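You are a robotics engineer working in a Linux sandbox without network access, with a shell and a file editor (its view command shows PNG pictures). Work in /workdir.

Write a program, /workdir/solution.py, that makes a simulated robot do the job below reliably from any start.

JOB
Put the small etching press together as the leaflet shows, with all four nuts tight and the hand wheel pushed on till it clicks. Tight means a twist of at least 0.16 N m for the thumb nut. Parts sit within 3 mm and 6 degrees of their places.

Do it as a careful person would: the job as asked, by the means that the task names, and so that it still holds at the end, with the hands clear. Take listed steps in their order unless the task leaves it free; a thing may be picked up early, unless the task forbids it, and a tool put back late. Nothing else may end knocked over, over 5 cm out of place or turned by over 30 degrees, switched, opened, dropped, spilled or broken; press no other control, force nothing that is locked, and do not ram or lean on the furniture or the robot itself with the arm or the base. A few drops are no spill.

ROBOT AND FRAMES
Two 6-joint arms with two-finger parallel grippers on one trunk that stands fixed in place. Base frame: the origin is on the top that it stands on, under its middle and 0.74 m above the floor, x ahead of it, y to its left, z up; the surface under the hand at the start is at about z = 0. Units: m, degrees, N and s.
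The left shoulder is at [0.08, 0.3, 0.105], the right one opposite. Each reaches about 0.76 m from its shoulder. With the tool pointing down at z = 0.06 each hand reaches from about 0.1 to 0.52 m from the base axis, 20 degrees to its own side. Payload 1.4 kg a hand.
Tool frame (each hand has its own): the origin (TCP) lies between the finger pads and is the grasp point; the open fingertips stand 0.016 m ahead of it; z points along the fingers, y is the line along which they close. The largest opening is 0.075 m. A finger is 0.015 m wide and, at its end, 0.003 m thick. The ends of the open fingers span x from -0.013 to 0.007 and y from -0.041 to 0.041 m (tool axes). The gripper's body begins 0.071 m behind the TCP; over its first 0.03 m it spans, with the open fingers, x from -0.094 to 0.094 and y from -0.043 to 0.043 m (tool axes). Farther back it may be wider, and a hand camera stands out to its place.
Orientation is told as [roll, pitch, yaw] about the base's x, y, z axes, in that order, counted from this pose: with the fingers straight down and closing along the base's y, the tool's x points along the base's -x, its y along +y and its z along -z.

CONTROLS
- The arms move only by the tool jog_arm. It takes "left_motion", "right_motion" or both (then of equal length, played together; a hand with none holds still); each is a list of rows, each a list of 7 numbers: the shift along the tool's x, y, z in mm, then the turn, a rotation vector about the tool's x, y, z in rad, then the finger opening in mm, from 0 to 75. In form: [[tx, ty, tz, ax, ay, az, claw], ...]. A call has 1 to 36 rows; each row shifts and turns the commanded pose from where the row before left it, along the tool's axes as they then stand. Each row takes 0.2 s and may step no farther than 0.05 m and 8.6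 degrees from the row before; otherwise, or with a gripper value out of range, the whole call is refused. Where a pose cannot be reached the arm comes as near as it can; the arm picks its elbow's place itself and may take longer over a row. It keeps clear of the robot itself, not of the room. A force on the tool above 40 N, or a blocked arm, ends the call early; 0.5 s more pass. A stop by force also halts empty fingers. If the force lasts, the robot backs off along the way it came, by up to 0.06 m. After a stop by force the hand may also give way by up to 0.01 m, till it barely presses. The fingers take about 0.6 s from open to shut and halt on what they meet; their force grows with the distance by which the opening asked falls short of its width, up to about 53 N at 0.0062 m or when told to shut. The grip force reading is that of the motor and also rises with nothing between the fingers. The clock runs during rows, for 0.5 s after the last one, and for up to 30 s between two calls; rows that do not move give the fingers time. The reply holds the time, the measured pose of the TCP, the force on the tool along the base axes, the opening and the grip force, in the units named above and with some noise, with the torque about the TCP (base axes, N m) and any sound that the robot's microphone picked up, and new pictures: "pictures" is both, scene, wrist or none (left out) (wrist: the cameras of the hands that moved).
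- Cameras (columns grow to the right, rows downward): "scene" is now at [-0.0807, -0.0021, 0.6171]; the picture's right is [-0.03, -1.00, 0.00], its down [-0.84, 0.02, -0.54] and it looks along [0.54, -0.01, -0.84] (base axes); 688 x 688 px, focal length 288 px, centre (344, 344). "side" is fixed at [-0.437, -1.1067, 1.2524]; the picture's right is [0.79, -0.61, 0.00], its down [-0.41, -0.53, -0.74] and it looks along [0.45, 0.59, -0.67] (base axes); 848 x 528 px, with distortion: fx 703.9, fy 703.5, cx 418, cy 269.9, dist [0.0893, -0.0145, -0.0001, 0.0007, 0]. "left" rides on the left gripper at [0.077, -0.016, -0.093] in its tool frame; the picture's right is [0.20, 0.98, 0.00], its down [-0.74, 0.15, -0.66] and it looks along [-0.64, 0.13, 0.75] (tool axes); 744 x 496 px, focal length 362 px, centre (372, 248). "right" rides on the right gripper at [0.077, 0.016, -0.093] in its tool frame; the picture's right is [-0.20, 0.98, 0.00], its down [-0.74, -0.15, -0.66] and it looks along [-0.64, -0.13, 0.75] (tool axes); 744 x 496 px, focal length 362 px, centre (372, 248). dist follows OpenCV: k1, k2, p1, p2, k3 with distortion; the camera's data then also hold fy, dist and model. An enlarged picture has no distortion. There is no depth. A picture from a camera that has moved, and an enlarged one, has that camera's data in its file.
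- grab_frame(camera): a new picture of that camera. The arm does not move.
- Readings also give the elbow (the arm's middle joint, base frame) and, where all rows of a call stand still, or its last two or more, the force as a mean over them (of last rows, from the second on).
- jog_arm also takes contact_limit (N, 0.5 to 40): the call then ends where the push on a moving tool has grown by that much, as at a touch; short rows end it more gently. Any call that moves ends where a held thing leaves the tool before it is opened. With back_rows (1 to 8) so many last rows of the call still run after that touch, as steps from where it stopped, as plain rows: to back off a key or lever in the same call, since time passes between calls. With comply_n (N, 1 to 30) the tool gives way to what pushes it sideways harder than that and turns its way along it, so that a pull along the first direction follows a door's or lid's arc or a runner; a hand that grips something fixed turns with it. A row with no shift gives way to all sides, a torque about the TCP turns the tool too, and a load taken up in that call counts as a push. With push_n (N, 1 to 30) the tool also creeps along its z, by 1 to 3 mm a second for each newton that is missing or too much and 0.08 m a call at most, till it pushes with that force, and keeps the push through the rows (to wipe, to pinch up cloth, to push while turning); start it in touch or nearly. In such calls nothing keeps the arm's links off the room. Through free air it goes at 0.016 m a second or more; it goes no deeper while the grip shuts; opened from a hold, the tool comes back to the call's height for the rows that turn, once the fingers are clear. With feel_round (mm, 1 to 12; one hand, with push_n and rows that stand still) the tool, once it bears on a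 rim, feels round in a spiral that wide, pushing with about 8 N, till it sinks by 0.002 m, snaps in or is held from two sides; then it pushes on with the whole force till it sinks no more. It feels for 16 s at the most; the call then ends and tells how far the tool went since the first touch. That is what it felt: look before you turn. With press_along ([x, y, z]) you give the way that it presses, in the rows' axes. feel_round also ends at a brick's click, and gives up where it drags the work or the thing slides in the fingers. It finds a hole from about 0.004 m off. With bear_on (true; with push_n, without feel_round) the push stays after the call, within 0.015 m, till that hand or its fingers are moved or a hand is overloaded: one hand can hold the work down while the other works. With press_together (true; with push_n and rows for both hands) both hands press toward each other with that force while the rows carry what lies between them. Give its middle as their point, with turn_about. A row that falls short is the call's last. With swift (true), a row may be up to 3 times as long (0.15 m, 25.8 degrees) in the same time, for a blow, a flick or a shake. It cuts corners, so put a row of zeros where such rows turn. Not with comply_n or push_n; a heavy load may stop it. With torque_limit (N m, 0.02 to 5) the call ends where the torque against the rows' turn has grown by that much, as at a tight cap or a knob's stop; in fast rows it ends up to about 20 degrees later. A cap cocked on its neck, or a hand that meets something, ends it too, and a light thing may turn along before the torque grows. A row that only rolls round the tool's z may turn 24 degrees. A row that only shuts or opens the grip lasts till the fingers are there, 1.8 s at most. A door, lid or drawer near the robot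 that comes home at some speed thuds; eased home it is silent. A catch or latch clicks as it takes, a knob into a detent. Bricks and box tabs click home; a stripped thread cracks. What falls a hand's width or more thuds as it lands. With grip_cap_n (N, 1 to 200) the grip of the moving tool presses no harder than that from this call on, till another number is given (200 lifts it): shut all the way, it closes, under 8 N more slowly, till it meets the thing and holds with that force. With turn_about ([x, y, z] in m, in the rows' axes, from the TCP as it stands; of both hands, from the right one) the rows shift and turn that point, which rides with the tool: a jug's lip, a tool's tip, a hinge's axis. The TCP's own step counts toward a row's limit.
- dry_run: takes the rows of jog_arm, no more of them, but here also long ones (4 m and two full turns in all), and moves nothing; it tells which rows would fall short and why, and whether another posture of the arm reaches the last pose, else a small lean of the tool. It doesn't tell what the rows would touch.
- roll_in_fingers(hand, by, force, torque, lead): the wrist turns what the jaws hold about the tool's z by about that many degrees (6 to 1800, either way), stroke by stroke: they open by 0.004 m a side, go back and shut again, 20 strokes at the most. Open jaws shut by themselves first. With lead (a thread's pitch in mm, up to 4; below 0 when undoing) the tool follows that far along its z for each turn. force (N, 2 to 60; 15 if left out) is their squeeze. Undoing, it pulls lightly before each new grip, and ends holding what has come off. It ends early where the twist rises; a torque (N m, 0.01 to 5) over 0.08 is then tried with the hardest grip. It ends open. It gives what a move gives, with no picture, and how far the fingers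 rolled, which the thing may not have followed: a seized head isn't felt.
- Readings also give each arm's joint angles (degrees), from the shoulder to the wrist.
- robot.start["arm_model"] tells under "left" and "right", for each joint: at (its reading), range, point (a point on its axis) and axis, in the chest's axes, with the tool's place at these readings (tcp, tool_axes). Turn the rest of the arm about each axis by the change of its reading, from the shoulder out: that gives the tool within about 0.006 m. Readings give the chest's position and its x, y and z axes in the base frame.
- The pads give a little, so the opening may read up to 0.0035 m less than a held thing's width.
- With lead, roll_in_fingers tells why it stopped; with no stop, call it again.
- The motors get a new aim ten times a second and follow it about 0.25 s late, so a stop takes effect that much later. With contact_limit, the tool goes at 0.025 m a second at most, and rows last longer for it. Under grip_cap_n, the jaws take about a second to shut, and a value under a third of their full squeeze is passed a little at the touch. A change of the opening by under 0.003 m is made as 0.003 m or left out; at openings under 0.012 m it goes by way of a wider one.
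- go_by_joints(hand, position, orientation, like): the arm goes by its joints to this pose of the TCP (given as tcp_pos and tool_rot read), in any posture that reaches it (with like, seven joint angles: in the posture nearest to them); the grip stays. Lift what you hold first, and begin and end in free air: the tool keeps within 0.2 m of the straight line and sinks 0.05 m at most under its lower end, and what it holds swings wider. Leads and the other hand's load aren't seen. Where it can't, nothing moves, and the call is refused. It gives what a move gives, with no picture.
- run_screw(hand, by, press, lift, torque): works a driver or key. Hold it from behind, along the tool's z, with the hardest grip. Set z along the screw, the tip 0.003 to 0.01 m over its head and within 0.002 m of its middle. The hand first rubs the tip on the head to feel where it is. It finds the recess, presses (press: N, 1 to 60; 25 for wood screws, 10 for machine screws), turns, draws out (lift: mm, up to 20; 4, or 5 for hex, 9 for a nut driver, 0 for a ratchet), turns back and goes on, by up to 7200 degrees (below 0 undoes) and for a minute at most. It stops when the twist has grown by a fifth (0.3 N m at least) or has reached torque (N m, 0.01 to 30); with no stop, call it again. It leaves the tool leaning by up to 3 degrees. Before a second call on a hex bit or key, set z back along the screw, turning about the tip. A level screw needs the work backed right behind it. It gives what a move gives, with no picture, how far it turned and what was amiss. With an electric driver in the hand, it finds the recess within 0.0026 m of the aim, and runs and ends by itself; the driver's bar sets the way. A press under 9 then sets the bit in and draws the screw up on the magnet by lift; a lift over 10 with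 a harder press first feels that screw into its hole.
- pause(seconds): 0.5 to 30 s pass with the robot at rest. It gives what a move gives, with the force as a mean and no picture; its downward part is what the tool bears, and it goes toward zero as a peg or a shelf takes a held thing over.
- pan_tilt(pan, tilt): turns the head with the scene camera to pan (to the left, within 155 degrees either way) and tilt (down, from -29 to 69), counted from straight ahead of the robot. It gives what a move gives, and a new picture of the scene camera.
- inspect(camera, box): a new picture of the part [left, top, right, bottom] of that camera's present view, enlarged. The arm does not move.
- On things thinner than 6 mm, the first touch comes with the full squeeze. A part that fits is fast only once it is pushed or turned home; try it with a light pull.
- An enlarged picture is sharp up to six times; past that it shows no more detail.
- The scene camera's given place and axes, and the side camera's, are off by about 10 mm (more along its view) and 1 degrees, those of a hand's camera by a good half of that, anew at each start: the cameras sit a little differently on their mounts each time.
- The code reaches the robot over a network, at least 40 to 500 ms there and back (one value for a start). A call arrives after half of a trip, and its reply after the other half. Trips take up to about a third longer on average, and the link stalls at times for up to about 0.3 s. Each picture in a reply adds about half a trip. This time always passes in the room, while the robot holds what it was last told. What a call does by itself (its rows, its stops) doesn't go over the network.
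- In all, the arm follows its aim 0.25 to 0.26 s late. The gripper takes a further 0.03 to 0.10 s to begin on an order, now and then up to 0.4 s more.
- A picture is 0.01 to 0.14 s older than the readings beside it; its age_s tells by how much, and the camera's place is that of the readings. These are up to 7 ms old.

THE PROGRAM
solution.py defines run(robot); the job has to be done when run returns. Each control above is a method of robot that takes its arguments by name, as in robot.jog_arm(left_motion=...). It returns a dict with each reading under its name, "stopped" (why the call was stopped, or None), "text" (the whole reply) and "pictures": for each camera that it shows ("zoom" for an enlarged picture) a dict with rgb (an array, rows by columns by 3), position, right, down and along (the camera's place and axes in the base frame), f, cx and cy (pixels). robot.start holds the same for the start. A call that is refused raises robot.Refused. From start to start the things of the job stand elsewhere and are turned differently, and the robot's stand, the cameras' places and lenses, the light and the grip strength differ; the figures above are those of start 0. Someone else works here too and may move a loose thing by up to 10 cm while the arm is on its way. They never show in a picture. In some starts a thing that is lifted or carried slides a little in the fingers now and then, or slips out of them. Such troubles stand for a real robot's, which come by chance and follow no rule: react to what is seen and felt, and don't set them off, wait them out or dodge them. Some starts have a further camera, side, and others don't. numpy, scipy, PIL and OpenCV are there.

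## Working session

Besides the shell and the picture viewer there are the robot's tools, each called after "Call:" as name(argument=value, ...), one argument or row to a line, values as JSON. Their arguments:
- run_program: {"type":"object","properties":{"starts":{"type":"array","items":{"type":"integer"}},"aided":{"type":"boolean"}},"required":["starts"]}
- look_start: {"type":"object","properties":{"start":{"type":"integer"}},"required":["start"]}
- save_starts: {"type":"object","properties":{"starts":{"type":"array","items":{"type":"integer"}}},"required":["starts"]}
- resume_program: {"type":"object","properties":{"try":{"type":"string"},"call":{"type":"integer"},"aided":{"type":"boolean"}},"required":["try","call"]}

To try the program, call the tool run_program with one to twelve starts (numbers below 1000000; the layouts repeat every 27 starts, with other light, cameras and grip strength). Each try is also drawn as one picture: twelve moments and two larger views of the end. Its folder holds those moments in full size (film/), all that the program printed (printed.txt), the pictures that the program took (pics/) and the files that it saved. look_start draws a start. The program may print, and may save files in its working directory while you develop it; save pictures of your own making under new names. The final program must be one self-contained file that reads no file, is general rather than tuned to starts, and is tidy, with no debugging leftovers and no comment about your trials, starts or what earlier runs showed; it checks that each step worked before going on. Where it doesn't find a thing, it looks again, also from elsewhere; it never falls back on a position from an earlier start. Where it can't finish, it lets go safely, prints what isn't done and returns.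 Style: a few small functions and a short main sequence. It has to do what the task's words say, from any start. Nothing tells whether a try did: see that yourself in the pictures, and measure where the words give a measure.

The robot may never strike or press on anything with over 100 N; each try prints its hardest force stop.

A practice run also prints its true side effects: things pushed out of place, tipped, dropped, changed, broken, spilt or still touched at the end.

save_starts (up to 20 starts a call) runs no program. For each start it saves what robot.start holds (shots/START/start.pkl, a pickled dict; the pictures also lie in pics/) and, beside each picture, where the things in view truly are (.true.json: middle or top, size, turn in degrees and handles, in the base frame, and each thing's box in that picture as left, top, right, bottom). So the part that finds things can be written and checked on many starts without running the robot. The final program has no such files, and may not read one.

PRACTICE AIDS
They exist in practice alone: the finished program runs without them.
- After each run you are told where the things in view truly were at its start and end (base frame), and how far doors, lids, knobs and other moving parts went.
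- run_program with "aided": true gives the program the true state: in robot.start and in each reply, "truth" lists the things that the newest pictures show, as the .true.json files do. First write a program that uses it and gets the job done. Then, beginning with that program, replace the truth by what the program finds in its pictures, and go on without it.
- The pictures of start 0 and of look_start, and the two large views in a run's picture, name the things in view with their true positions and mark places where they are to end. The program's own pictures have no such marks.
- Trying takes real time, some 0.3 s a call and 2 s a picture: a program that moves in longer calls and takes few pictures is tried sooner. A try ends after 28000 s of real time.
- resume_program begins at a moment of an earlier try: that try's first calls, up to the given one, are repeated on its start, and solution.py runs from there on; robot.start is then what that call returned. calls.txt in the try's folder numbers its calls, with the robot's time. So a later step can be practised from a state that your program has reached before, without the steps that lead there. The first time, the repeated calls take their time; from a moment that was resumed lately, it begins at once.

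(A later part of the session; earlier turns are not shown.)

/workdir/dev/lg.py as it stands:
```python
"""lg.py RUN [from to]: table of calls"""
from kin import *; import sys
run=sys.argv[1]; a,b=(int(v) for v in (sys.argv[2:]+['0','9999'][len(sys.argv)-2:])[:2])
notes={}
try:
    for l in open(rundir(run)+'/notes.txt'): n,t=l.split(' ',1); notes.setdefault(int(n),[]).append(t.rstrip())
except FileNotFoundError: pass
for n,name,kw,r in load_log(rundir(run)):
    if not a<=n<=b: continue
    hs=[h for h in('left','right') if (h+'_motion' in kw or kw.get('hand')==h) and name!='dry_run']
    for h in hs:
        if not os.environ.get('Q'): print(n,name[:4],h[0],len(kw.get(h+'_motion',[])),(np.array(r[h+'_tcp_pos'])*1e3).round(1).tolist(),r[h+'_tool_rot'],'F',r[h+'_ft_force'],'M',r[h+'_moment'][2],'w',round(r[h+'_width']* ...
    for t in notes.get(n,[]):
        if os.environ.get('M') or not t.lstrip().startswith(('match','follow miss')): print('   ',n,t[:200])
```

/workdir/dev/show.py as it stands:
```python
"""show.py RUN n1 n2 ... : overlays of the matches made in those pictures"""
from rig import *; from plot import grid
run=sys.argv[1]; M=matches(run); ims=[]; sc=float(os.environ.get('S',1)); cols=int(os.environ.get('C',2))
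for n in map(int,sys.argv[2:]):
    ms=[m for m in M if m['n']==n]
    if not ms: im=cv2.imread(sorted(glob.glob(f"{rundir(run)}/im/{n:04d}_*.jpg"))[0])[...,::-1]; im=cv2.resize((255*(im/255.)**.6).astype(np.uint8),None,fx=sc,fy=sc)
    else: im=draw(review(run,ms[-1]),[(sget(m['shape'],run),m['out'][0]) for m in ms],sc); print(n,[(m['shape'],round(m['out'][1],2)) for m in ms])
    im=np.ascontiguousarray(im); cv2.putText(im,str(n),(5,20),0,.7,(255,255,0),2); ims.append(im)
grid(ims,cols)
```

```bash
cd /workdir/dev; M=1 J=1 python3 lg.py 47.135 196 246 | grep -v " match " | cut -c1-175
```

```text
196 jog_ r 9 [259.6, -31.9, 65.5] [1.9, -0.4, 0.0] F [-1.8, -2.1, 1.5] M 0.07 w 51.6 14 ('q', [47.3, 19.4, 95.4, 63.6, 89.0, 47.3])  
    196    follow miss [-0.5 -1.5 -0.2 | -0.5 -0.0 0.0] dq [ 0.07 -0.    0.04  0.3   0.37  0.04] bias [-0.2 -0.   0.2 -0.3 -0.2 -0.1]
    197 STEER [-1.0 -2.0 -1.5 | -0.5 0.1 -0.1]
198 jog_ r 10 [260.7, -29.4, 65.3] [2.5, -0.6, 0.0] F [1.1, -0.8, 1.7] M 0.03 w 51.6 14 ('q', [47.3, 19.4, 95.4, 63.0, 88.8, 47.4])  
    198    follow miss [0.4 0.8 -0.2 | 0.1 -0.1 0.0] dq [ 0.03  0.04 -0.02 -0.18 -0.02  0.03] bias [-0.2 -0.   0.2 -0.2 -0.2 -0.1]
    199 STEER [0.4 0.6 -2.1 | 0.1 -0.2 -0.1]
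200 jog_ r 9 [258.7, -31.6, 65.3] [2.0, -0.1, 0.0] F [-2.7, -3.1, 0.4] M 0.06 w 51.6 14 ('q', [47.3, 19.5, 95.4, 63.6, 88.7, 47.4])  
    200    follow miss [-1.4 -1.9 -0.0 | -0.4 0.3 -0.0] dq [-0.02  0.01  0.06  0.49  0.05 -0.01] bias [-0.2 -0.   0.2 -0.5 -0.2 -0.1]
    201 STEER [-1.8 -1.7 -1.4 | -0.4 0.5 -0.1]
202 jog_ r 9 [261.1, -29.2, 65.2] [2.5, -0.6, -0.1] F [-2.4, -2.0, 0.7] M 0.07 w 51.6 15 ('q', [47.3, 19.5, 95.4, 62.9, 88.7, 47.4])  
    202    follow miss [0.9 0.7 0.1 | 0.1 -0.1 -0.1] dq [-0.02  0.07 -0.15 -0.1   0.04  0.09] bias [-0.2 -0.   0.2 -0.4 -0.2 -0.1]
    203 STEER [0.3 0.6 -2.3 | 0.1 -0.3 -0.1]
204 jog_ r 6 [262.1, -28.4, 62.8] [2.7, -0.7, -0.1] F [1.3, 0.3, 8.3] M 0.05 w 51.6 14 ('q', [47.2, 19.7, 95.6, 62.3, 88.7, 47.4])  
    204    follow miss [1.4 1.4 5.2 | 0.4 -0.4 -0.1] dq [-0.   -0.32 -0.85  0.64  0.04  0.07] bias [-0.2 -0.   0.2 -0.4 -0.2 -0.1]
    204 LOWER [1.5 1.5 0.9 | 0.4 -0.4 -0.1]
205 jog_ r 5 [261.7, -28.0, 62.9] [2.7, -0.8, -0.1] F [3.2, 1.3, 9.6] M 0.11 w 51.6 14 ('q', [47.3, 19.6, 95.6, 62.3, 88.8, 47.4])  
    205    follow miss [0.8 1.9 5.3 | 0.4 -0.5 -0.0] dq [ 0.18 -0.38 -0.8   0.59  0.13  0.2 ] bias [-0.2 -0.   0.2 -0.4 -0.2 -0.1]
    205 LOWER [0.9 2.0 0.9 | 0.3 -0.5 -0.0]
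    206 LOW felt [2.2 2.3 1.5 | 0.2 -0.3 -0.2]
207 jog_ r 4 [261.4, -29.4, 72.8] [2.3, -0.4, 0.2] F [-1.7, -1.1, -4.5] M -0.09 w 51.6 14 ('q', [47.2, 19.5, 93.6, 64.9, 88.7, 47.0])  
    207    follow miss [0.6 0.3 -1.1 | -0.2 0.1 0.0] dq [-0.02  0.41 -0.27  0.11  0.03 -0.02] bias [-0.2 -0.   0.2 -0.4 -0.2 -0.1]
    208 STEER [1.9 1.0 4.8 | -0.1 0.2 -0.0]
209 jog_ r 9 [259.9, -28.8, 65.7] [2.4, -0.4, -0.1] F [1.2, -0.2, 3.0] M 0.11 w 51.6 14 ('q', [47.4, 19.6, 95.1, 63.3, 88.7, 47.5])  
    209    follow miss [0.8 1.3 -1.6 | 0.1 0.2 -0.3] dq [-0.06  0.45 -0.21 -0.15 -0.19  0.21] bias [-0.1 -0.3  0.3 -0.4 -0.1 -0.2]
    210 STEER [1.2 1.1 -1.4 | -0.0 0.2 -0.3]
211 jog_ r 9 [258.3, -30.2, 65.7] [2.0, 0.0, -0.2] F [-1.2, -1.8, 1.9] M 0.04 w 51.6 14 ('q', [47.4, 19.6, 95.1, 63.8, 88.7, 47.7])  
    211    follow miss [-1.6 -0.4 -0.2 | -0.3 0.3 -0.0] dq [ 0.15  0.06  0.01  0.31 -0.01  0.15] bias [-0.1 -0.3  0.3 -0.5 -0.1 -0.2]
    212 STEER [-1.0 -0.2 -1.2 | -0.5 0.5 -0.4]
213 jog_ r 9 [258.7, -30.3, 65.5] [2.1, -0.1, 0.3] F [0.1, -0.4, 1.2] M 0.09 w 51.6 15 ('q', [47.4, 19.6, 95.2, 63.6, 88.6, 47.1])  
    213    follow miss [-0.2 -0.9 -0.1 | -0.2 0.1 0.1] dq [-0.03 -0.01  0.04  0.13  0.08 -0.09] bias [-0.1 -0.3  0.3 -0.6 -0.1 -0.1]
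    214 STEER [-0.7 -0.4 -1.4 | -0.3 0.3 0.2]
215 jog_ r 9 [258.8, -30.2, 65.3] [2.0, -0.2, 0.1] F [-3.0, -2.8, 0.7] M 0.03 w 51.6 14 ('q', [47.4, 19.6, 95.2, 63.6, 88.7, 47.4])  
    215    follow miss [-0.5 -0.0 -0.1 | -0.1 0.0 -0.2] dq [0.07 0.01 0.01 0.11 0.07 0.31] bias [-0.1 -0.3  0.3 -0.7 -0.1 -0.1]
    216 STEER [-0.8 -0.4 -1.6 | -0.4 0.2 -0.1]
217 jog_ r 9 [259.4, -29.1, 65.0] [2.2, -0.4, 0.1] F [0.0, -1.8, 1.9] M 0.06 w 51.6 15 ('q', [47.5, 19.6, 95.2, 63.3, 88.8, 47.4])  
    217    follow miss [0.2 0.5 -0.3 | 0.0 -0.2 0.0] dq [ 0.08  0.01  0.02 -0.16  0.09  0.06] bias [-0.1 -0.3  0.3 -0.6 -0.1 -0.1]
    218 STEER [0.6 0.8 -2.3 | -0.2 -0.0 -0.0]
219 jog_ r 9 [259.5, -29.6, 64.9] [2.2, -0.3, 0.0] F [-0.5, -1.9, 1.0] M 0.07 w 51.6 14 ('q', [47.4, 19.7, 95.2, 63.3, 88.8, 47.4])  
    219    follow miss [0.8 -0.0 -0.2 | 0.2 -0.0 -0.1] dq [-0.15 -0.01  0.06 -0.17 -0.09 -0.  ] bias [-0.1 -0.3  0.3 -0.5 -0.1 -0.1]
    220 STEER [-0.1 0.4 -2.2 | -0.3 0.1 0.0]
221 jog_ r 6 [260.2, -28.2, 63.0] [2.5, -0.6, 0.1] F [3.6, 2.4, 8.9] M 0.05 w 51.6 15 ('q', [47.5, 19.7, 95.5, 62.6, 88.7, 47.4])  
    221    follow miss [0.6 2.1 5.4 | -0.0 -0.3 0.2] dq [ 0.26  0.02 -1.32  1.13  0.19  0.09] bias [-0.1 -0.3  0.3 -0.5 -0.1 -0.1]
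    221 LOWER [0.7 1.9 1.2 | -0.0 -0.3 0.2]
    222 LOW felt [0.9 2.1 1.5 | -0.1 -0.1 -0.1]
223 jog_ r 4 [261.5, -32.2, 69.6] [2.1, -0.3, -0.5] F [-0.6, 0.6, -5.5] M 0.03 w 51.6 14 ('q', [46.9, 19.4, 94.4, 64.5, 88.8, 47.4])  
    223    follow miss [0.8 -1.2 -4.3 | -0.5 0.2 -0.3] dq [-0.17  0.56  0.29 -0.29  0.18  0.15] bias [-0.1 -0.3  0.3 -0.5 -0.1 -0.1]
    224 STEER [0.4 -0.8 1.6 | -0.4 0.2 -0.3]
225 jog_ r 10 [261.9, -30.4, 70.8] [2.5, -0.2, -0.5] F [-1.7, 0.0, -2.2] M -0.01 w 51.6 14 ('q', [46.9, 19.4, 94.2, 64.4, 88.4, 47.4])  
    225    follow miss [1.5 1.6 1.2 | 0.3 -0.2 -0.1] dq [-0.06  0.08 -0.42 -0.03 -0.11 -0.  ] bias [-0.1 -0.3  0.3 -0.5 -0.  -0.1]
    226 STEER [0.3 0.1 3.1 | -0.1 0.6 -0.4]
227 jog_ r 9 [259.3, -28.7, 67.5] [2.3, -0.7, 0.1] F [0.6, -1.1, 3.9] M 0.12 w 51.6 14 ('q', [47.7, 19.4, 94.9, 63.6, 89.0, 47.5])  
    227    follow miss [-0.7 0.9 0.1 | -0.2 -0.1 0.0] dq [ 0.27  0.14 -0.21  0.19  0.19  0.22] bias [-0.3 -0.4  0.5 -0.6 -0.2 -0.3]
    228 STEER [-0.2 0.5 0.5 | -0.2 -0.1 -0.1]
229 jog_ r 8 [258.2, -26.5, 63.3] [3.1, -0.3, 0.4] F [1.4, 1.6, 9.1] M -0.06 w 51.6 15 ('q', [47.7, 19.4, 95.9, 62.2, 88.1, 47.3])  
    229    follow miss [-0.6 2.2 5.6 | 0.4 0.1 -0.0] dq [ 0.17 -0.17 -1.05  1.03 -0.31  0.18] bias [-0.3 -0.4  0.5 -0.6 -0.2 -0.3]
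    229 LOWER [-0.6 2.3 1.7 | 0.4 0.1 -0.0]
230 jog_ r 6 [259.2, -27.4, 63.4] [2.9, -0.6, 0.3] F [1.8, 3.1, 8.2] M -0.05 w 51.6 14 ('q', [47.6, 19.4, 95.9, 62.2, 88.4, 47.3])  
    230    follow miss [-0.3 1.8 5.9 | 0.4 0.1 -0.1] dq [ 0.09 -0.23 -1.03  1.04 -0.29  0.17] bias [-0.3 -0.4  0.5 -0.6 -0.2 -0.3]
    230 LOWER [-0.3 2.0 1.9 | 0.4 0.1 -0.1]
    231 LOW felt [-0.8 3.3 1.8 | 0.3 -0.1 0.1]
232 jog_ r 4 [259.0, -27.3, 72.8] [2.8, -0.3, 0.3] F [-1.7, -2.6, -4.4] M -0.08 w 51.6 15 ('q', [47.5, 19.2, 93.9, 64.6, 88.3, 47.3])  
    232    follow miss [-0.6 1.7 -1.2 | 0.1 0.2 0.0] dq [ 0.15  0.26 -0.05 -0.17 -0.24  0.13] bias [-0.3 -0.4  0.5 -0.6 -0.2 -0.3]
    233 STEER [-0.9 3.4 4.7 | 0.3 0.2 0.2]
234 jog_ r 9 [260.5, -30.8, 65.3] [2.5, -0.4, 0.0] F [1.4, -0.2, 4.1] M 0.12 w 51.6 14 ('q', [47.1, 19.3, 95.5, 63.1, 88.6, 47.1])  
    234    follow miss [0.8 -0.2 -1.9 | 0.1 0.1 -0.1] dq [-0.19  0.15  0.25 -0.42 -0.14 -0.14] bias [-0.2 -0.4  0.3 -0.3 -0.1 -0.2]
    235 STEER [1.6 -0.1 -1.9 | 0.1 0.1 -0.2]
236 jog_ r 10 [258.4, -31.2, 65.6] [2.3, 0.2, -0.2] F [-0.4, -1.1, 1.0] M 0.04 w 51.6 14 ('q', [47.1, 19.3, 95.5, 63.6, 88.3, 47.4])  
    236    follow miss [-1.6 0.4 -0.1 | -0.2 0.3 -0.1] dq [ 0.19  0.13 -0.11  0.31 -0.07  0.33] bias [-0.2 -0.4  0.3 -0.5 -0.  -0.2]
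    237 STEER [-1.9 -0.3 -1.0 | -0.1 0.5 -0.3]
238 jog_ r 9 [258.9, -31.4, 65.4] [2.2, 0.0, -0.2] F [-1.2, -2.5, 0.1] M 0.06 w 51.6 14 ('q', [47.1, 19.4, 95.5, 63.5, 88.5, 47.4])  
    238    follow miss [-1.0 -1.0 0.1 | -0.2 0.2 0.0] dq [ 0.03 -0.01  0.03  0.3   0.02  0.01] bias [-0.2 -0.4  0.3 -0.7 -0.  -0.2]
    239 STEER [-1.5 -0.6 -1.2 | -0.2 0.5 -0.3]
240 jog_ r 9 [259.7, -30.6, 65.4] [2.3, -0.3, -0.2] F [-2.0, -2.8, 0.9] M 0.08 w 51.6 14 ('q', [47.2, 19.4, 95.4, 63.3, 88.6, 47.4])  
    240    follow miss [-0.4 -0.1 0.2 | -0.1 -0.0 0.0] dq [ 0.09 -0.02 -0.03  0.13  0.1   0.07] bias [-0.2 -0.4  0.3 -0.8 -0.1 -0.2]
    241 STEER [-0.4 -0.1 -1.7 | -0.2 0.3 -0.3]
242 jog_ r 6 [263.1, -27.6, 63.6] [3.2, -1.0, -0.3] F [2.7, 0.8, 5.1] M 0.04 w 51.6 14 ('q', [47.1, 19.4, 95.7, 61.9, 88.6, 47.4])  
    242    follow miss [3.5 2.5 5.6 | 0.7 -0.4 -0.4] dq [-0.25 -0.16 -1.16  0.5  -0.16  0.16] bias [-0.2 -0.4  0.3 -0.8 -0.1 -0.2]
    242 LOWER [3.6 2.9 1.2 | 0.7 -0.4 -0.4]
243 jog_ r 6 [262.1, -26.9, 63.6] [3.2, -1.0, -0.1] F [5.3, 2.3, 8.4] M 0.07 w 51.6 14 ('q', [47.3, 19.4, 95.7, 61.9, 88.6, 47.4])  
    243    follow miss [3.1 2.7 5.6 | 0.7 -0.4 -0.3] dq [-0.17 -0.17 -1.14  0.5  -0.16  0.17] bias [-0.2 -0.4  0.3 -0.8 -0.1 -0.2]
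    243 LOWER [3.3 3.1 1.2 | 0.7 -0.4 -0.3]
    244 LOW felt [3.2 3.4 1.5 | 0.6 -0.5 -0.3]
245 jog_ r 4 [262.1, -28.2, 74.2] [2.7, -0.7, 0.0] F [-0.1, 0.1, -4.9] M -0.06 w 51.6 14 ('q', [47.2, 19.3, 93.5, 64.8, 88.7, 47.2])  
    245    follow miss [2.9 1.7 0.1 | 0.0 -0.1 -0.4] dq [-0.18  0.56 -0.79  0.13  0.04  0.2 ] bias [-0.2 -0.4  0.3 -0.8 -0.1 -0.2]
    246 STEER [1.3 2.0 5.8 | 0.3 0.0 -0.2]
```

```bash
cd /workdir/dev; J=1 python3 lg.py 47.151 410 425 | cut -c1-260; S=1 C=2 python3 show.py 47.151 410 418 442 467; ls ../runs/047_start151/im | awk -F_ '$1>400 && $1<470' | tr '\n' ' '
```

```text
    410 SIZE bearing bar [451.2 -23.9 11.5 | -1.0 -1.2 91.2] tilt 1 slant 0
411 jog_ r 5 [441.9, -29.9, 84.2] [-0.4, -7.5, 92.7] F [-11.0, -8.9, -4.9] M 0.1 w 28.3 0 ('q', [37.5, 52.0, 37.7, 85.6, 84.0, -54.9])  
412 jog_ r 4 [441.4, -27.6, 56.0] [0.5, -7.8, 92.3] F [-0.8, -1.2, 1.7] M 0.12 w 28.3 0 ('q', [37.6, 51.2, 45.7, 79.0, 83.4, -54.5])  
    413 STEER [-0.6 -0.1 7.6 | 0.1 0.6 -0.4]
414 jog_ r 10 [440.6, -28.0, 42.6] [0.6, -7.2, 92.9] F [2.2, 1.2, 1.9] M 0.06 w 28.3 0 ('q', [37.8, 51.1, 48.9, 76.3, 83.8, -55.0])  
    415 STEER [-1.2 1.4 -5.6 | 0.2 1.0 0.2]
416 jog_ r 10 [441.1, -27.0, 48.6] [0.2, -8.3, 93.0] F [0.5, 0.0, 3.2] M 0.08 w 28.3 0 ('q', [37.5, 50.2, 49.1, 76.1, 83.1, -55.2])  
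    417 STEER [0.2 0.0 1.2 | 0.7 0.2 0.4]
418 jog_ r 9 [442.4, -25.9, 33.2] [0.0, -8.5, 93.0] F [2.4, 1.5, 2.3] M 0.12 w 28.3 0 ('q', [37.5, 50.1, 52.9, 72.2, 83.0, -55.1])  
419 jog_ r 4 [442.8, -25.2, 29.3] [-0.2, -8.6, 93.0] F [2.5, 0.7, 2.3] M 0.07 w 28.3 0 ('q', [37.6, 50.0, 53.9, 71.0, 83.1, -55.1])  
    419 GRASP bearing bar [2.3 -0.6 -0.1 | 0.3 -0.1 0.5]
420 jog_ r 1 [443.1, -25.2, 29.2] [-0.3, -8.6, 93.0] F [1.6, 1.0, 3.3] M 0.08 w 15.4 52 ('q', [37.6, 50.0, 53.9, 70.9, 83.1, -55.1])  
421 jog_ r 6 [444.4, -25.3, 59.1] [-0.6, -8.9, 93.0] F [-0.3, -1.0, -0.4] M 0.03 w 0.0 37 ('q', [37.5, 50.4, 46.3, 77.7, 83.0, -55.2]) stopped in row 6 (right hand): the held thing left the tool; the commanded pose is now the measured one ['stopped in row 6 (r
    421 TROUBLE the right arm was stopped (stopped in row 6 (right hand): the held thing left the tool; the commanded pose is now the measured one)
422 jog_ l 2 [83.0, 543.7, 151.3] [-1.0, 4.5, 85.3] F [0.7, 5.9, 3.0] M -0.03 w 28.3 0 ('q', [-85.3, 7.9, 91.2, 85.5, 89.0, 0.0])  
423 jog_ l 2 [82.2, 543.6, 151.1] [-1.0, 4.5, 85.4] F [0.4, 3.4, 1.3] M -0.03 w 28.3 0 ('q', [-85.5, 7.9, 91.2, 85.5, 89.0, -0.1])  
424 jog_ l 3 [82.2, 543.6, 151.1] [-1.0, 4.5, 85.4] F [-0.6, 2.3, 2.1] M 0.0 w 28.3 0 ('q', [-85.5, 7.9, 91.2, 85.5, 89.0, -0.1])  
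425 jog_ r 2 [444.4, -25.3, 59.1] [-0.6, -8.9, 93.1] F [-1.4, -0.1, -0.5] M 0.03 w 0.0 38 ('q', [37.5, 50.4, 46.3, 77.7, 83.0, -55.2])  
410 [('bearing bar', np.float64(1.0))]
0401_scene.jpg 0402_zoom.jpg 0403_zoom.jpg 0404_zoom.jpg 0410_right.jpg 0413_right.jpg 0415_right.jpg 0417_right.jpg 0434_scene.jpg 0435_zoom.jpg 0436_zoom.jpg 0437_zoom.jpg 0442_right.jpg 0453_scene.jpg 0454_zoom.jpg 0455_zoom.jpg 0456_zoom.jpg 0459_scene.jpg 0460_zoom.jpg 0461_zoom.jpg 0462_zoom.jpg 0467_right.jpg Traceback (most recent call last):
  File "/workdir/dev/show.py", line 6, in <module>
    if not ms: im=cv2.imread(sorted(glob.glob(f"{rundir(run)}/im/{n:04d}_*.jpg"))[0])[...,::-1]; im=cv2.resize((255*(im/255.)**.6).astype(np.uint8),None,fx=sc,fy=sc)
                             ~~~~~~~~~~~~~~~~~~~~~~~~~~~~~~~~~~~~~~~~~~~~~~~~~~~~^^^
IndexError: list index out of range
```

View /tmp/m.png

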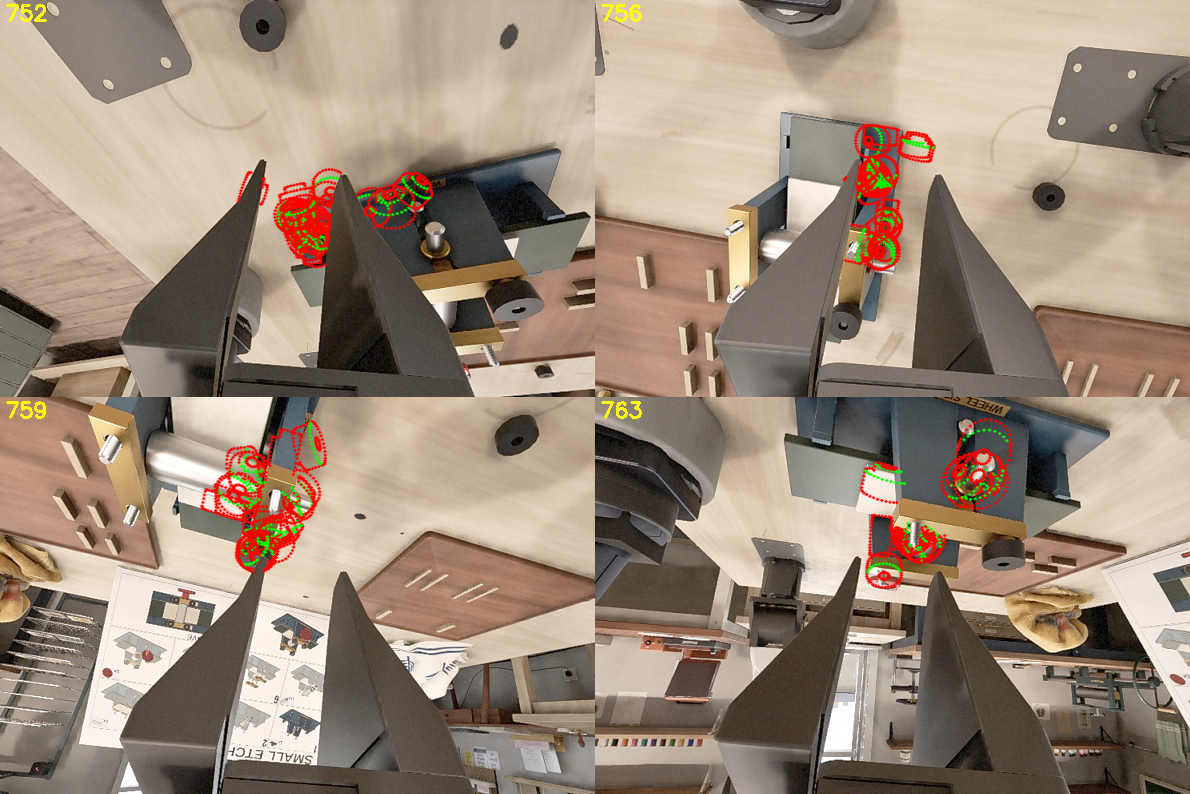

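```bash
cd /workdir/dev; ls; cat show.py; ls ../runs/047_start151 | head -30; ls ../runs/047_start151/im | wc -l
```

```text
__pycache__
a1.py
bd.py
bed1.py
bed2.py
bfit.py
build.py
c1.py
cal.py
cl.py
crop.py
d1.py
d2.py
dr.py
drop1.py
e.py
f1.pkl
f1.py
f2.pkl
f2.py
f3.py
f4.py
fb.py
fd.py
fe.py
final.py
flip1.py
flip2.py
fm.py
fm2.py
fs.py
full.py
fz.py
hf.py
hs.py
hz.py
inj.py
k1.py
k2.py
k3.py
kin.py
lay.py
lay2.py
lg.py
lv.py
ly.py
mir.py
mot.py
mv.py
nuty.py
odd.py
off.py
old26
old28
old32
old33
old34
old37
old38
old41
old43
old47
ov.py
ov2.py
ov3.py
ov4.py
ov5.py
p_1geo.py
p_2vis.py
p_3arm.py
p_4find.py
p_5job.py
p_6part.py
p_7nut.py
p_8wheel.py
p_9main.py
pfit.py
pl1.py
plot.py
press.py
rc.py
rig.py
rm1.py
rm2.py
rm3.py
s1.py
s2.py
show.py
slid.py
sol_full26.py
sub.py
sv.py
sv1.py
sv2.py
sv3.py
sv4.py
sv5.py
sv6.py
sv7.py
sv8.py
t1.py
tr1.py
tr2.py
tr3.py
tr4.py
tt.py
tv.py
v1.py
vis.py
w1.py
w2.py
w3.py
w4.py
wf.py
ws.py
zm.py
"""show.py RUN n1 n2 ... : overlays of the matches made in those pictures"""
from rig import *; from plot import grid
run=sys.argv[1]; M=matches(run); ims=[]; sc=float(os.environ.get('S',1)); cols=int(os.environ.get('C',2))
for n in map(int,sys.argv[2:]):
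    ms=[m for m in M if m['n']==n]
    if not ms: im=cv2.imread(sorted(glob.glob(f"{rundir(run)}/im/{n:04d}_*.jpg"))[0])[...,::-1]; im=cv2.resize((255*(im/255.)**.6).astype(np.uint8),None,fx=sc,fy=sc)
    else: im=draw(review(run,ms[-1]),[(sget(m['shape'],run),m['out'][0]) for m in ms],sc); print(n,[(m['shape'],round(m['out'][1],2)) for m in ms])
    im=np.ascontiguousarray(im); cv2.putText(im,str(n),(5,20),0,.7,(255,255,0),2); ims.append(im)
grid(ims,cols)
__pycache__
calls.txt
film
film.png
im
log.pkl
matches.pkl
notes.txt
pics
press.py
printed.txt
shapes
solution.py
state_clear_hands.pkl
state_mount1.pkl
state_mount2.pkl
state_mount3.pkl
state_mount4.pkl
state_mount5.pkl
state_place_frame.pkl
state_wake.pkl
163
```

```bash
cd /workdir/dev; cat p_1geo.py p_2vis.py
```

```text
"""Assemble the small etching press.

Every part has a solid model that is matched to the edges in the pictures. The hand cameras measure
the held part against the frame, and the arms are steered joint by joint through their friction.
"""
import contextlib
import copy
import functools
import itertools
from typing import NamedTuple

import cv2
import numpy as np
from numpy.linalg import inv, norm
from scipy.optimize import least_squares
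from scipy.spatial import ConvexHull
from scipy.spatial.transform import Rotation

MM = 1e-3
DEG = np.pi / 180


class Trouble(Exception):
    """A step did not work out."""


# ---------------------------------------------------------------- poses (4 x 4, metres)

def rot(vector):
    return Rotation.from_rotvec(vector).as_matrix()


def pose(turn=np.eye(3), place=(0, 0, 0)):
    out = np.eye(4)
    out[:3, :3], out[:3, 3] = turn, place
    return out


def shift(x=0, y=0, z=0):
    return pose(place=(x, y, z))


def along(at, distance):
    """A shift along a pose's z."""
    return shift(*at[:3, 2] * distance)


def spin(axis, degrees):
    return pose(Rotation.from_euler(axis, degrees, degrees=True).as_matrix())


def twist(step):
    return pose(rot(step[3:]), step[:3])


def untwist(a):
    return np.r_[a[:3, 3], Rotation.from_matrix(a[:3, :3]).as_rotvec()]


def apply(a, points):
    return np.asarray(points) @ a[:3, :3].T + a[:3, 3]


def between(a, b, share):
    return a @ twist(share * untwist(inv(a) @ b))


def gap(a, b):
    """The shift and the turn that lead from a to b, along the outer axes."""
    return np.r_[b[:3, 3] - a[:3, 3], Rotation.from_matrix(b[:3, :3] @ a[:3, :3].T).as_rotvec()]


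def yaw_of(a):
    return np.arctan2(a[1, 0], a[0, 0]) / DEG


def wrap(degrees):
    return (degrees + 180) % 360 - 180


def flat(x, y, z, yaw=0):
    return shift(x, y, z) @ spin('z', yaw)


def upright(a, z=0):
    return flat(*a[:2, 3], z, yaw_of(a))


def pinch(x, y, z, heading, lean=0):
    """A tool pose with the fingertips at this point; lean tips the fingers away from the camera."""
    return flat(x, y, z, heading) @ spin('y', 180 - lean) @ shift(z=-15.5 * MM)


# ---------------------------------------------------------------- solid models (given in mm)

def box(xs, ys, zs):
    return [(x, y, z) for x in xs for y in ys for z in zs]


def drum(rings, at=(0, 0, 0), axis=2, sides=32):
    t = np.arange(sides) * 2 * np.pi / sides
    points = [np.c_[r * np.cos(t), r * np.sin(t), np.full(sides, h)] for r, h in rings]
    return np.roll(np.vstack(points), axis - 2, 1) + at


def hull_edges(corners, step):
    """Points along the edges of a convex piece: place, direction and both faces' normals."""
    hull, rows = ConvexHull(corners), []
    for i, (face, others) in enumerate(zip(hull.simplices, hull.neighbors)):
        for j, other in enumerate(others):
            n1, n2 = hull.equations[[i, other], :3]
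            if other > i and n1 @ n2 < 0.9999:
                a, b = corners[np.delete(face, j)]
                count = max(1, round(norm(b - a) / step))
                rows += [np.r_[a + (b - a) * (k + .5) / count, (b - a) / norm(b - a), n1, n2] for k in range(count)]
    return np.array(rows)


def ring_edges(radius, x, y, z):
    t = np.arange(20) * np.pi / 10
    out, up = np.c_[np.cos(t), np.sin(t), 0 * t], np.tile([0, 0, 1 if z > 0 else -1], (len(t), 1))
    return np.c_[(out * radius + (x, y, z)) * MM, np.cross(up, out), up, up]


class Shape:
    """Convex pieces with their edges; plain pieces only hide things, rings are circles on top or underneath."""

    def __init__(self, pieces, plain=(), rings=(), step=2.0):
        corners = [np.array(piece, float) * MM for piece in (*pieces, *plain)]
        self.corners = np.vstack(corners)
        self.planes = [np.unique(ConvexHull(c).equations.round(7), axis=0) for c in corners]
        edges = [self.exposed(hull_edges(c, step * MM), k) for k, c in enumerate(corners[:len(pieces)])]
        self.edges = np.vstack(edges + [ring_edges(*ring) for ring in rings])

    def exposed(self, edges, own):
        for a, b in ((6, 9), (9, 6)):
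            for k, planes in enumerate(self.planes):
                beside = edges[:, :3] + .2 * MM * (edges[:, a:a + 3] - .5 * edges[:, b:b + 3])
                edges = edges[((beside @ planes[:, :3].T + planes[:, 3]).max(1) > 0) | (k == own)]
        return edges

    def plus(self, other, at):
        """This shape with another on it that hides some of its edges."""
        both = copy.copy(self)
        both.planes = self.planes + [planes @ inv(at) for planes in other.planes]
        return both

    def foot(self, at):
        """The point under the shape's middle, as low as its lowest corner."""
        corners = apply(at, self.corners)
        return np.r_[corners.mean(0)[:2], corners[:, 2].min()]

    def laid(self, turn, foot=(0, 0, 0)):
        return shift(*foot - self.foot(turn)) @ turn

    def hides(self, eye, points):
        rays = points - eye
        end, hidden = 1 - .4 * MM / norm(rays, axis=1), np.zeros(len(points), bool)
        for planes in self.planes:
            slope = rays @ planes[:, :3].T + 1e-13
            t = -(planes[:, :3] @ eye + planes[:, 3] + .03 * MM) / slope
            hidden |= np.where(slope < 0, t, 0).max(1, initial=0) < np.minimum(np.where(slope > 0, t, 9).min(1), end)
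        return hidden

    def seen_from(self, eye):
        """The visible edge points, and how much each counts: outlines more than creases."""
        e = self.edges
        rays = (eye - e[:, :3]) / norm(eye - e[:, :3], axis=1)[:, None]
        a, b, bend = (e[:, 6:9] * rays).sum(1), (e[:, 9:] * rays).sum(1), (e[:, 6:9] * e[:, 9:]).sum(1)
        facing = np.minimum(a, b) > .15
        weight = np.where((a * b < 0) | facing & (bend > .9999), 1, .4 * (facing & (bend < .8)))
        keep = weight > 0
        keep[keep] = ~self.hides(eye, e[keep, :3])
        return e[keep], weight[keep]


def frame_shape():
    pieces = [box((-99.6, 99.6), (-54.4, 54.4), (1.4, 6.7))]
    for a in (1, -1):
        pieces += [box((a * 75.2, a * 84.9), (-33.5, 33.5), (6.7, 38.2)),
                   box((-5.6, 5.6), (a * 35.1, a * 46.9), (6.7, 19.6))]
        for b in (1, -1):
            post = ((5.6, 6.7), (43.6, 6.7), (35.7, 77.6), (8.2, 77.6), (5.6, 74.9))
            pieces += [[(a * x, b * y, z) for y in (35.1, 46.9) for x, z in post],
                       drum([(3.2, 77.6), (3.2, 98), (1.8, 100)], (a * 26, b * 41, 0), sides=16),
                       box((a * 75.2, a * 84.9), (b * 30.8, b * 33.5), (38.2, 42.9))]
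    return Shape(pieces, step=2.5)


def roller_shape(front, collar=()):
    return Shape([drum([(12.5, -33.7), (14, -32.2), (14, 32.2), (12.5, 33.7)], axis=1),
                  drum([(5, -33.7), (5, -49.8), (4, -50.8)], axis=1, sides=16),
                  drum([(5, 33.7), (5, front - 1), (4, front)], axis=1, sides=16), *collar])


@functools.cache
def finger_shape(opening):
    tip, knee = box((-6.5, 5.5), (0, 2.76), (15.5,)), box((-27.4, 7.2), (0, 6.4), (-12.8,))
    root, block = box((-55.8, 7.2), (2.05, 19.3), (-44.1,)), box((-60, 7.3), (1.9, 22), (-44.1, -66))

    def both(*pieces):
        return [[(x, side * (y + opening / 2), z) for x, y, z in piece] for piece in pieces for side in (1, -1)]
    return Shape(both(tip + knee, knee + root), both(block) + [box((-94, -15), (-62, 62), (-62, -100))], step=1.5)


SHAPES = {
    'frame': frame_shape(),
    'tray': Shape([box((-126.3, 126.3), (-126.3, 126.3), (0, 8))], step=5),
    'lower roller': roller_shape(51),
    'top roller': roller_shape(71, [drum([(7.5, 50.7), (7.5, 53.5)], axis=1, sides=16)]),
    'bed plate': Shape([box((-100, 100), (-28, 28), (0, 6))]),
    'felt': Shape([box((-55, 55), (-26, 26), (0, 4))]),
    'bearing bar': Shape([box((-37, 37), (-8, 8), (0, 9.8)), box((-4.9, 4.9), (-5.7, 5.7), (-9, 0))],
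                         rings=[(3.7, x, 0, 9.8) for x in (26, -26)]),
    'thumb nut': Shape([drum([(11.3, 4.1), (11.3, 14)]), drum([(7, 0), (7, 4.1)], sides=20)],
                       rings=[(3.2, 0, 0, 14), (3.2, 0, 0, 0)]),
    'hand wheel': Shape([drum([(26, 17), (28, 19), (28, 26.2), (26, 28.2)]), drum([(10.5, -2), (10.5, 17)])],
                        rings=[(7.8, 0, 0, 29), (22, 0, 0, 28.2), (5.1, 0, 0, -2)]),
}


# ---------------------------------------------------------------- matching models to pictures

class View:
    """A picture, where its camera is taken to be, and the shapes that stand in the way."""

    def __init__(self, picture, place=None, blockers=()):
        self.rgb, self.f = picture['rgb'], picture['f']
        self.centre = np.array([picture['cx'], picture['cy']]) - .5
        self.size = np.array(self.rgb.shape[1::-1])
        self.pose = camera_pose(picture) if place is None else place
        self.blockers = list(blockers)
        self.smooth = cv2.GaussianBlur(self.rgb.astype(np.float32), (0, 0), .8)

    def move(self, place):
        self.blockers = [(shape, place @ inv(self.pose) @ at) for shape, at in self.blockers]
        self.pose = place

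    def pixels(self, points):
        local = (points - self.pose[:3, 3]) @ self.pose[:3, :3]
        return local[..., :2] / np.maximum(local[..., 2:], MM) * self.f + self.centre

    def colours_at(self, points):
        column, row = np.clip(self.pixels(points).round(), 0, self.size - 1).astype(int).T
        return self.smooth[row, column]

    def outline(self, shape, at):
        """The visible edge points of a shape, their pixels, their normals in the picture, their weights."""
        eye = self.pose[:3, 3]
        edges, weight = shape.seen_from(apply(inv(at), eye))
        points = apply(at, edges[:, :3])
        pixels = self.pixels(points)
        keep = ((pixels > 4) & (pixels < self.size - 5)).all(1)
        for other, place in self.blockers:
            keep[keep] = ~other.hides(apply(inv(place), eye), apply(inv(place), points[keep]))
        along = self.pixels(points + .1 * MM * edges[:, 3:6] @ at[:3, :3].T) - pixels
        normals = along[:, ::-1] * (1, -1) / (norm(along, axis=1)[:, None] + 1e-12)
        return edges[keep, :3], pixels[keep], normals[keep], weight[keep]

    def nearest(self):
        """For each of twelve directions and each pixel, the nearest edge of that direction."""
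        gx, gy = (cv2.Sobel(np.sqrt(self.smooth), -1, k, 1 - k) * 12.5 for k in (1, 0))
        edge = cv2.Canny(gx.astype(np.int16), gy.astype(np.int16), 12, 24, L2gradient=True) > 0
        angle, maps = .5 * np.arctan2(2 * (gx * gy).sum(2), (gx * gx - gy * gy).sum(2)), []
        for way in np.arange(12) * np.pi / 12:
            on = edge & (np.abs(np.sin(angle - np.float32(way))) < .3)
            on[0, 0] = True
            label = cv2.distanceTransformWithLabels(np.uint8(~on), cv2.DIST_L2, 5, labelType=cv2.DIST_LABEL_PIXEL)[1]
            maps.append(np.argwhere(on)[:, ::-1].astype(np.int16)[label - 1])
        return np.array(maps)

    def probe(self, pixels, normals, reach):
        """How far along each normal the best edge lies, and how strong it is."""
        steps = np.arange(-reach - 1, reach + 1.1, .5)
        line = pixels[:, None] + steps[:, None] * normals[:, None]
        profile = sum(cv2.remap(self.smooth, np.float32(line + side * normals[:, None, ::-1] * (1, -1)), None,
                                cv2.INTER_LINEAR, borderMode=cv2.BORDER_REPLICATE) for side in (-1.5, 0, 1.5)) / 3
        slope = norm((profile[:, 2:] - profile[:, :-2]) / np.sqrt(4 * profile.mean(1, keepdims=True) + 20), axis=2)
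        a, b, c, steps = slope[:, :-2], slope[:, 1:-1], slope[:, 2:], steps[2:-2]
        merit = np.sqrt(b) * ((b >= a) & (b > c)) * np.exp(-(steps / reach) ** 2)
        best = np.arange(len(pixels)), merit.argmax(1)
        a, b, c = a[best], b[best], c[best]
        return steps[best[1]] + .25 * (a - c) / np.minimum(a - 2 * b + c, -1e-6), b * (merit[best] > 0)

    def slopes(self, at, points, normals, freedom):
        start = self.pixels(apply(at, points))
        moved = [self.pixels(apply(at @ twist(way * 1e-3), points)) for way in freedom]
        return ((np.array(moved) - start) * normals).sum(2).T * 1e3


def camera_pose(picture):
    axes = np.c_[picture['right'], picture['down'], picture['along']]
    return pose(Rotation.from_matrix(axes).as_matrix(), picture['position'])


def freedom(at, about, shifts, turns):
    """Twists of a thing at a pose that shift it (mm) along and turn it (degrees) about another pose's axes."""
    change, sizes = inv(at) @ about, np.r_[np.ones(3) * shifts * MM, np.ones(3) * turns * DEG]
    return np.array([untwist(change @ twist(way * 1e-3) @ inv(change)) * 1e3 for way in np.diag(sizes) if way.any()])


def search(view, shape, at, ways, tries):
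    """Slide many guesses onto the nearest edges; gives the best as amounts of the ways."""
    points, _, normals, weight = view.outline(shape, at)
    points, normals, weight = (a[::len(points) // 200 + 1] for a in (points, normals, weight))
    slopes, weight = view.slopes(at, points, normals, ways), weight * 12 / weight.sum()
    squares = (slopes[:, :, None] * slopes[:, None]).reshape(len(points), -1)
    direction = np.round(np.arctan2(normals[:, 1], normals[:, 0]) * 12 / np.pi).astype(int) % 12
    guesses = np.random.default_rng(0).normal(size=(tries, len(ways))) * np.linspace(0, 1.8, tries)[:, None]
    for scale in (12, 9, 7, 5, 4, 4, 3, 3, 2, 2, 1.5):
        steps = guesses @ ways
        pixels = view.pixels(apply(at, points @ rot(steps[:, 3:]).transpose(0, 2, 1) + steps[:, None, :3]))
        cell = np.clip(pixels.round(), 0, view.size - 1).astype(int)
        miss = view.nearest[direction, cell[..., 1], cell[..., 0]] - pixels
        close = 1 / (1 + (miss ** 2).sum(2) / scale ** 2)
        order = np.argsort(.02 * (guesses ** 2).sum(1) - close @ weight)
        trust = close ** 2 * weight * 4 / scale ** 2
        stiffness = (trust @ squares).reshape(len(guesses), len(ways), -1) + .3 * np.eye(len(ways))
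        pull = (trust * (miss * normals).sum(2)) @ slopes - .1 * guesses
        guesses = (guesses + np.linalg.solve(stiffness, pull[..., None])[..., 0])[order[:max(20, len(order) * 3 // 4)]]
    return guesses[0]


def match(view, shape, at, ways, tries=400):
    """The pose near a guess at which a shape fits the picture, and the share of its edges that are there."""
    if len(view.outline(shape, at)[0]) < 15:
        return at, 0.
    amounts = search(view, shape, at, ways, tries)
    at = at @ twist(amounts @ ways)
    for reach in (5, 4, 3, 2, 2):
        points, pixels, normals, weight = view.outline(shape, at)
        if len(points) < 15:
            return at, 0.
        offset, strength = view.probe(pixels, normals, reach)
        slopes, more = view.slopes(at, points, normals, ways), np.zeros(len(ways))
        for _ in range(4):
            rest = offset - slopes @ more
            trust = np.clip((strength - .15) / .6, 0, 1) / (1 + (rest / (.35 * reach)) ** 2) ** 2 / (.6 * reach) ** 2
            stiffness = slopes.T @ (slopes * trust[:, None]) + np.eye(len(ways))
            more = np.linalg.solve(stiffness, slopes.T @ (trust * offset) - amounts)
        amounts, at = amounts + more, at @ twist(more @ ways)
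    return at, np.average((np.abs(rest) < 1.2) & (strength > .25), weights=weight)


def best(fits):
    return max(fits, key=lambda fit: fit[1])
```

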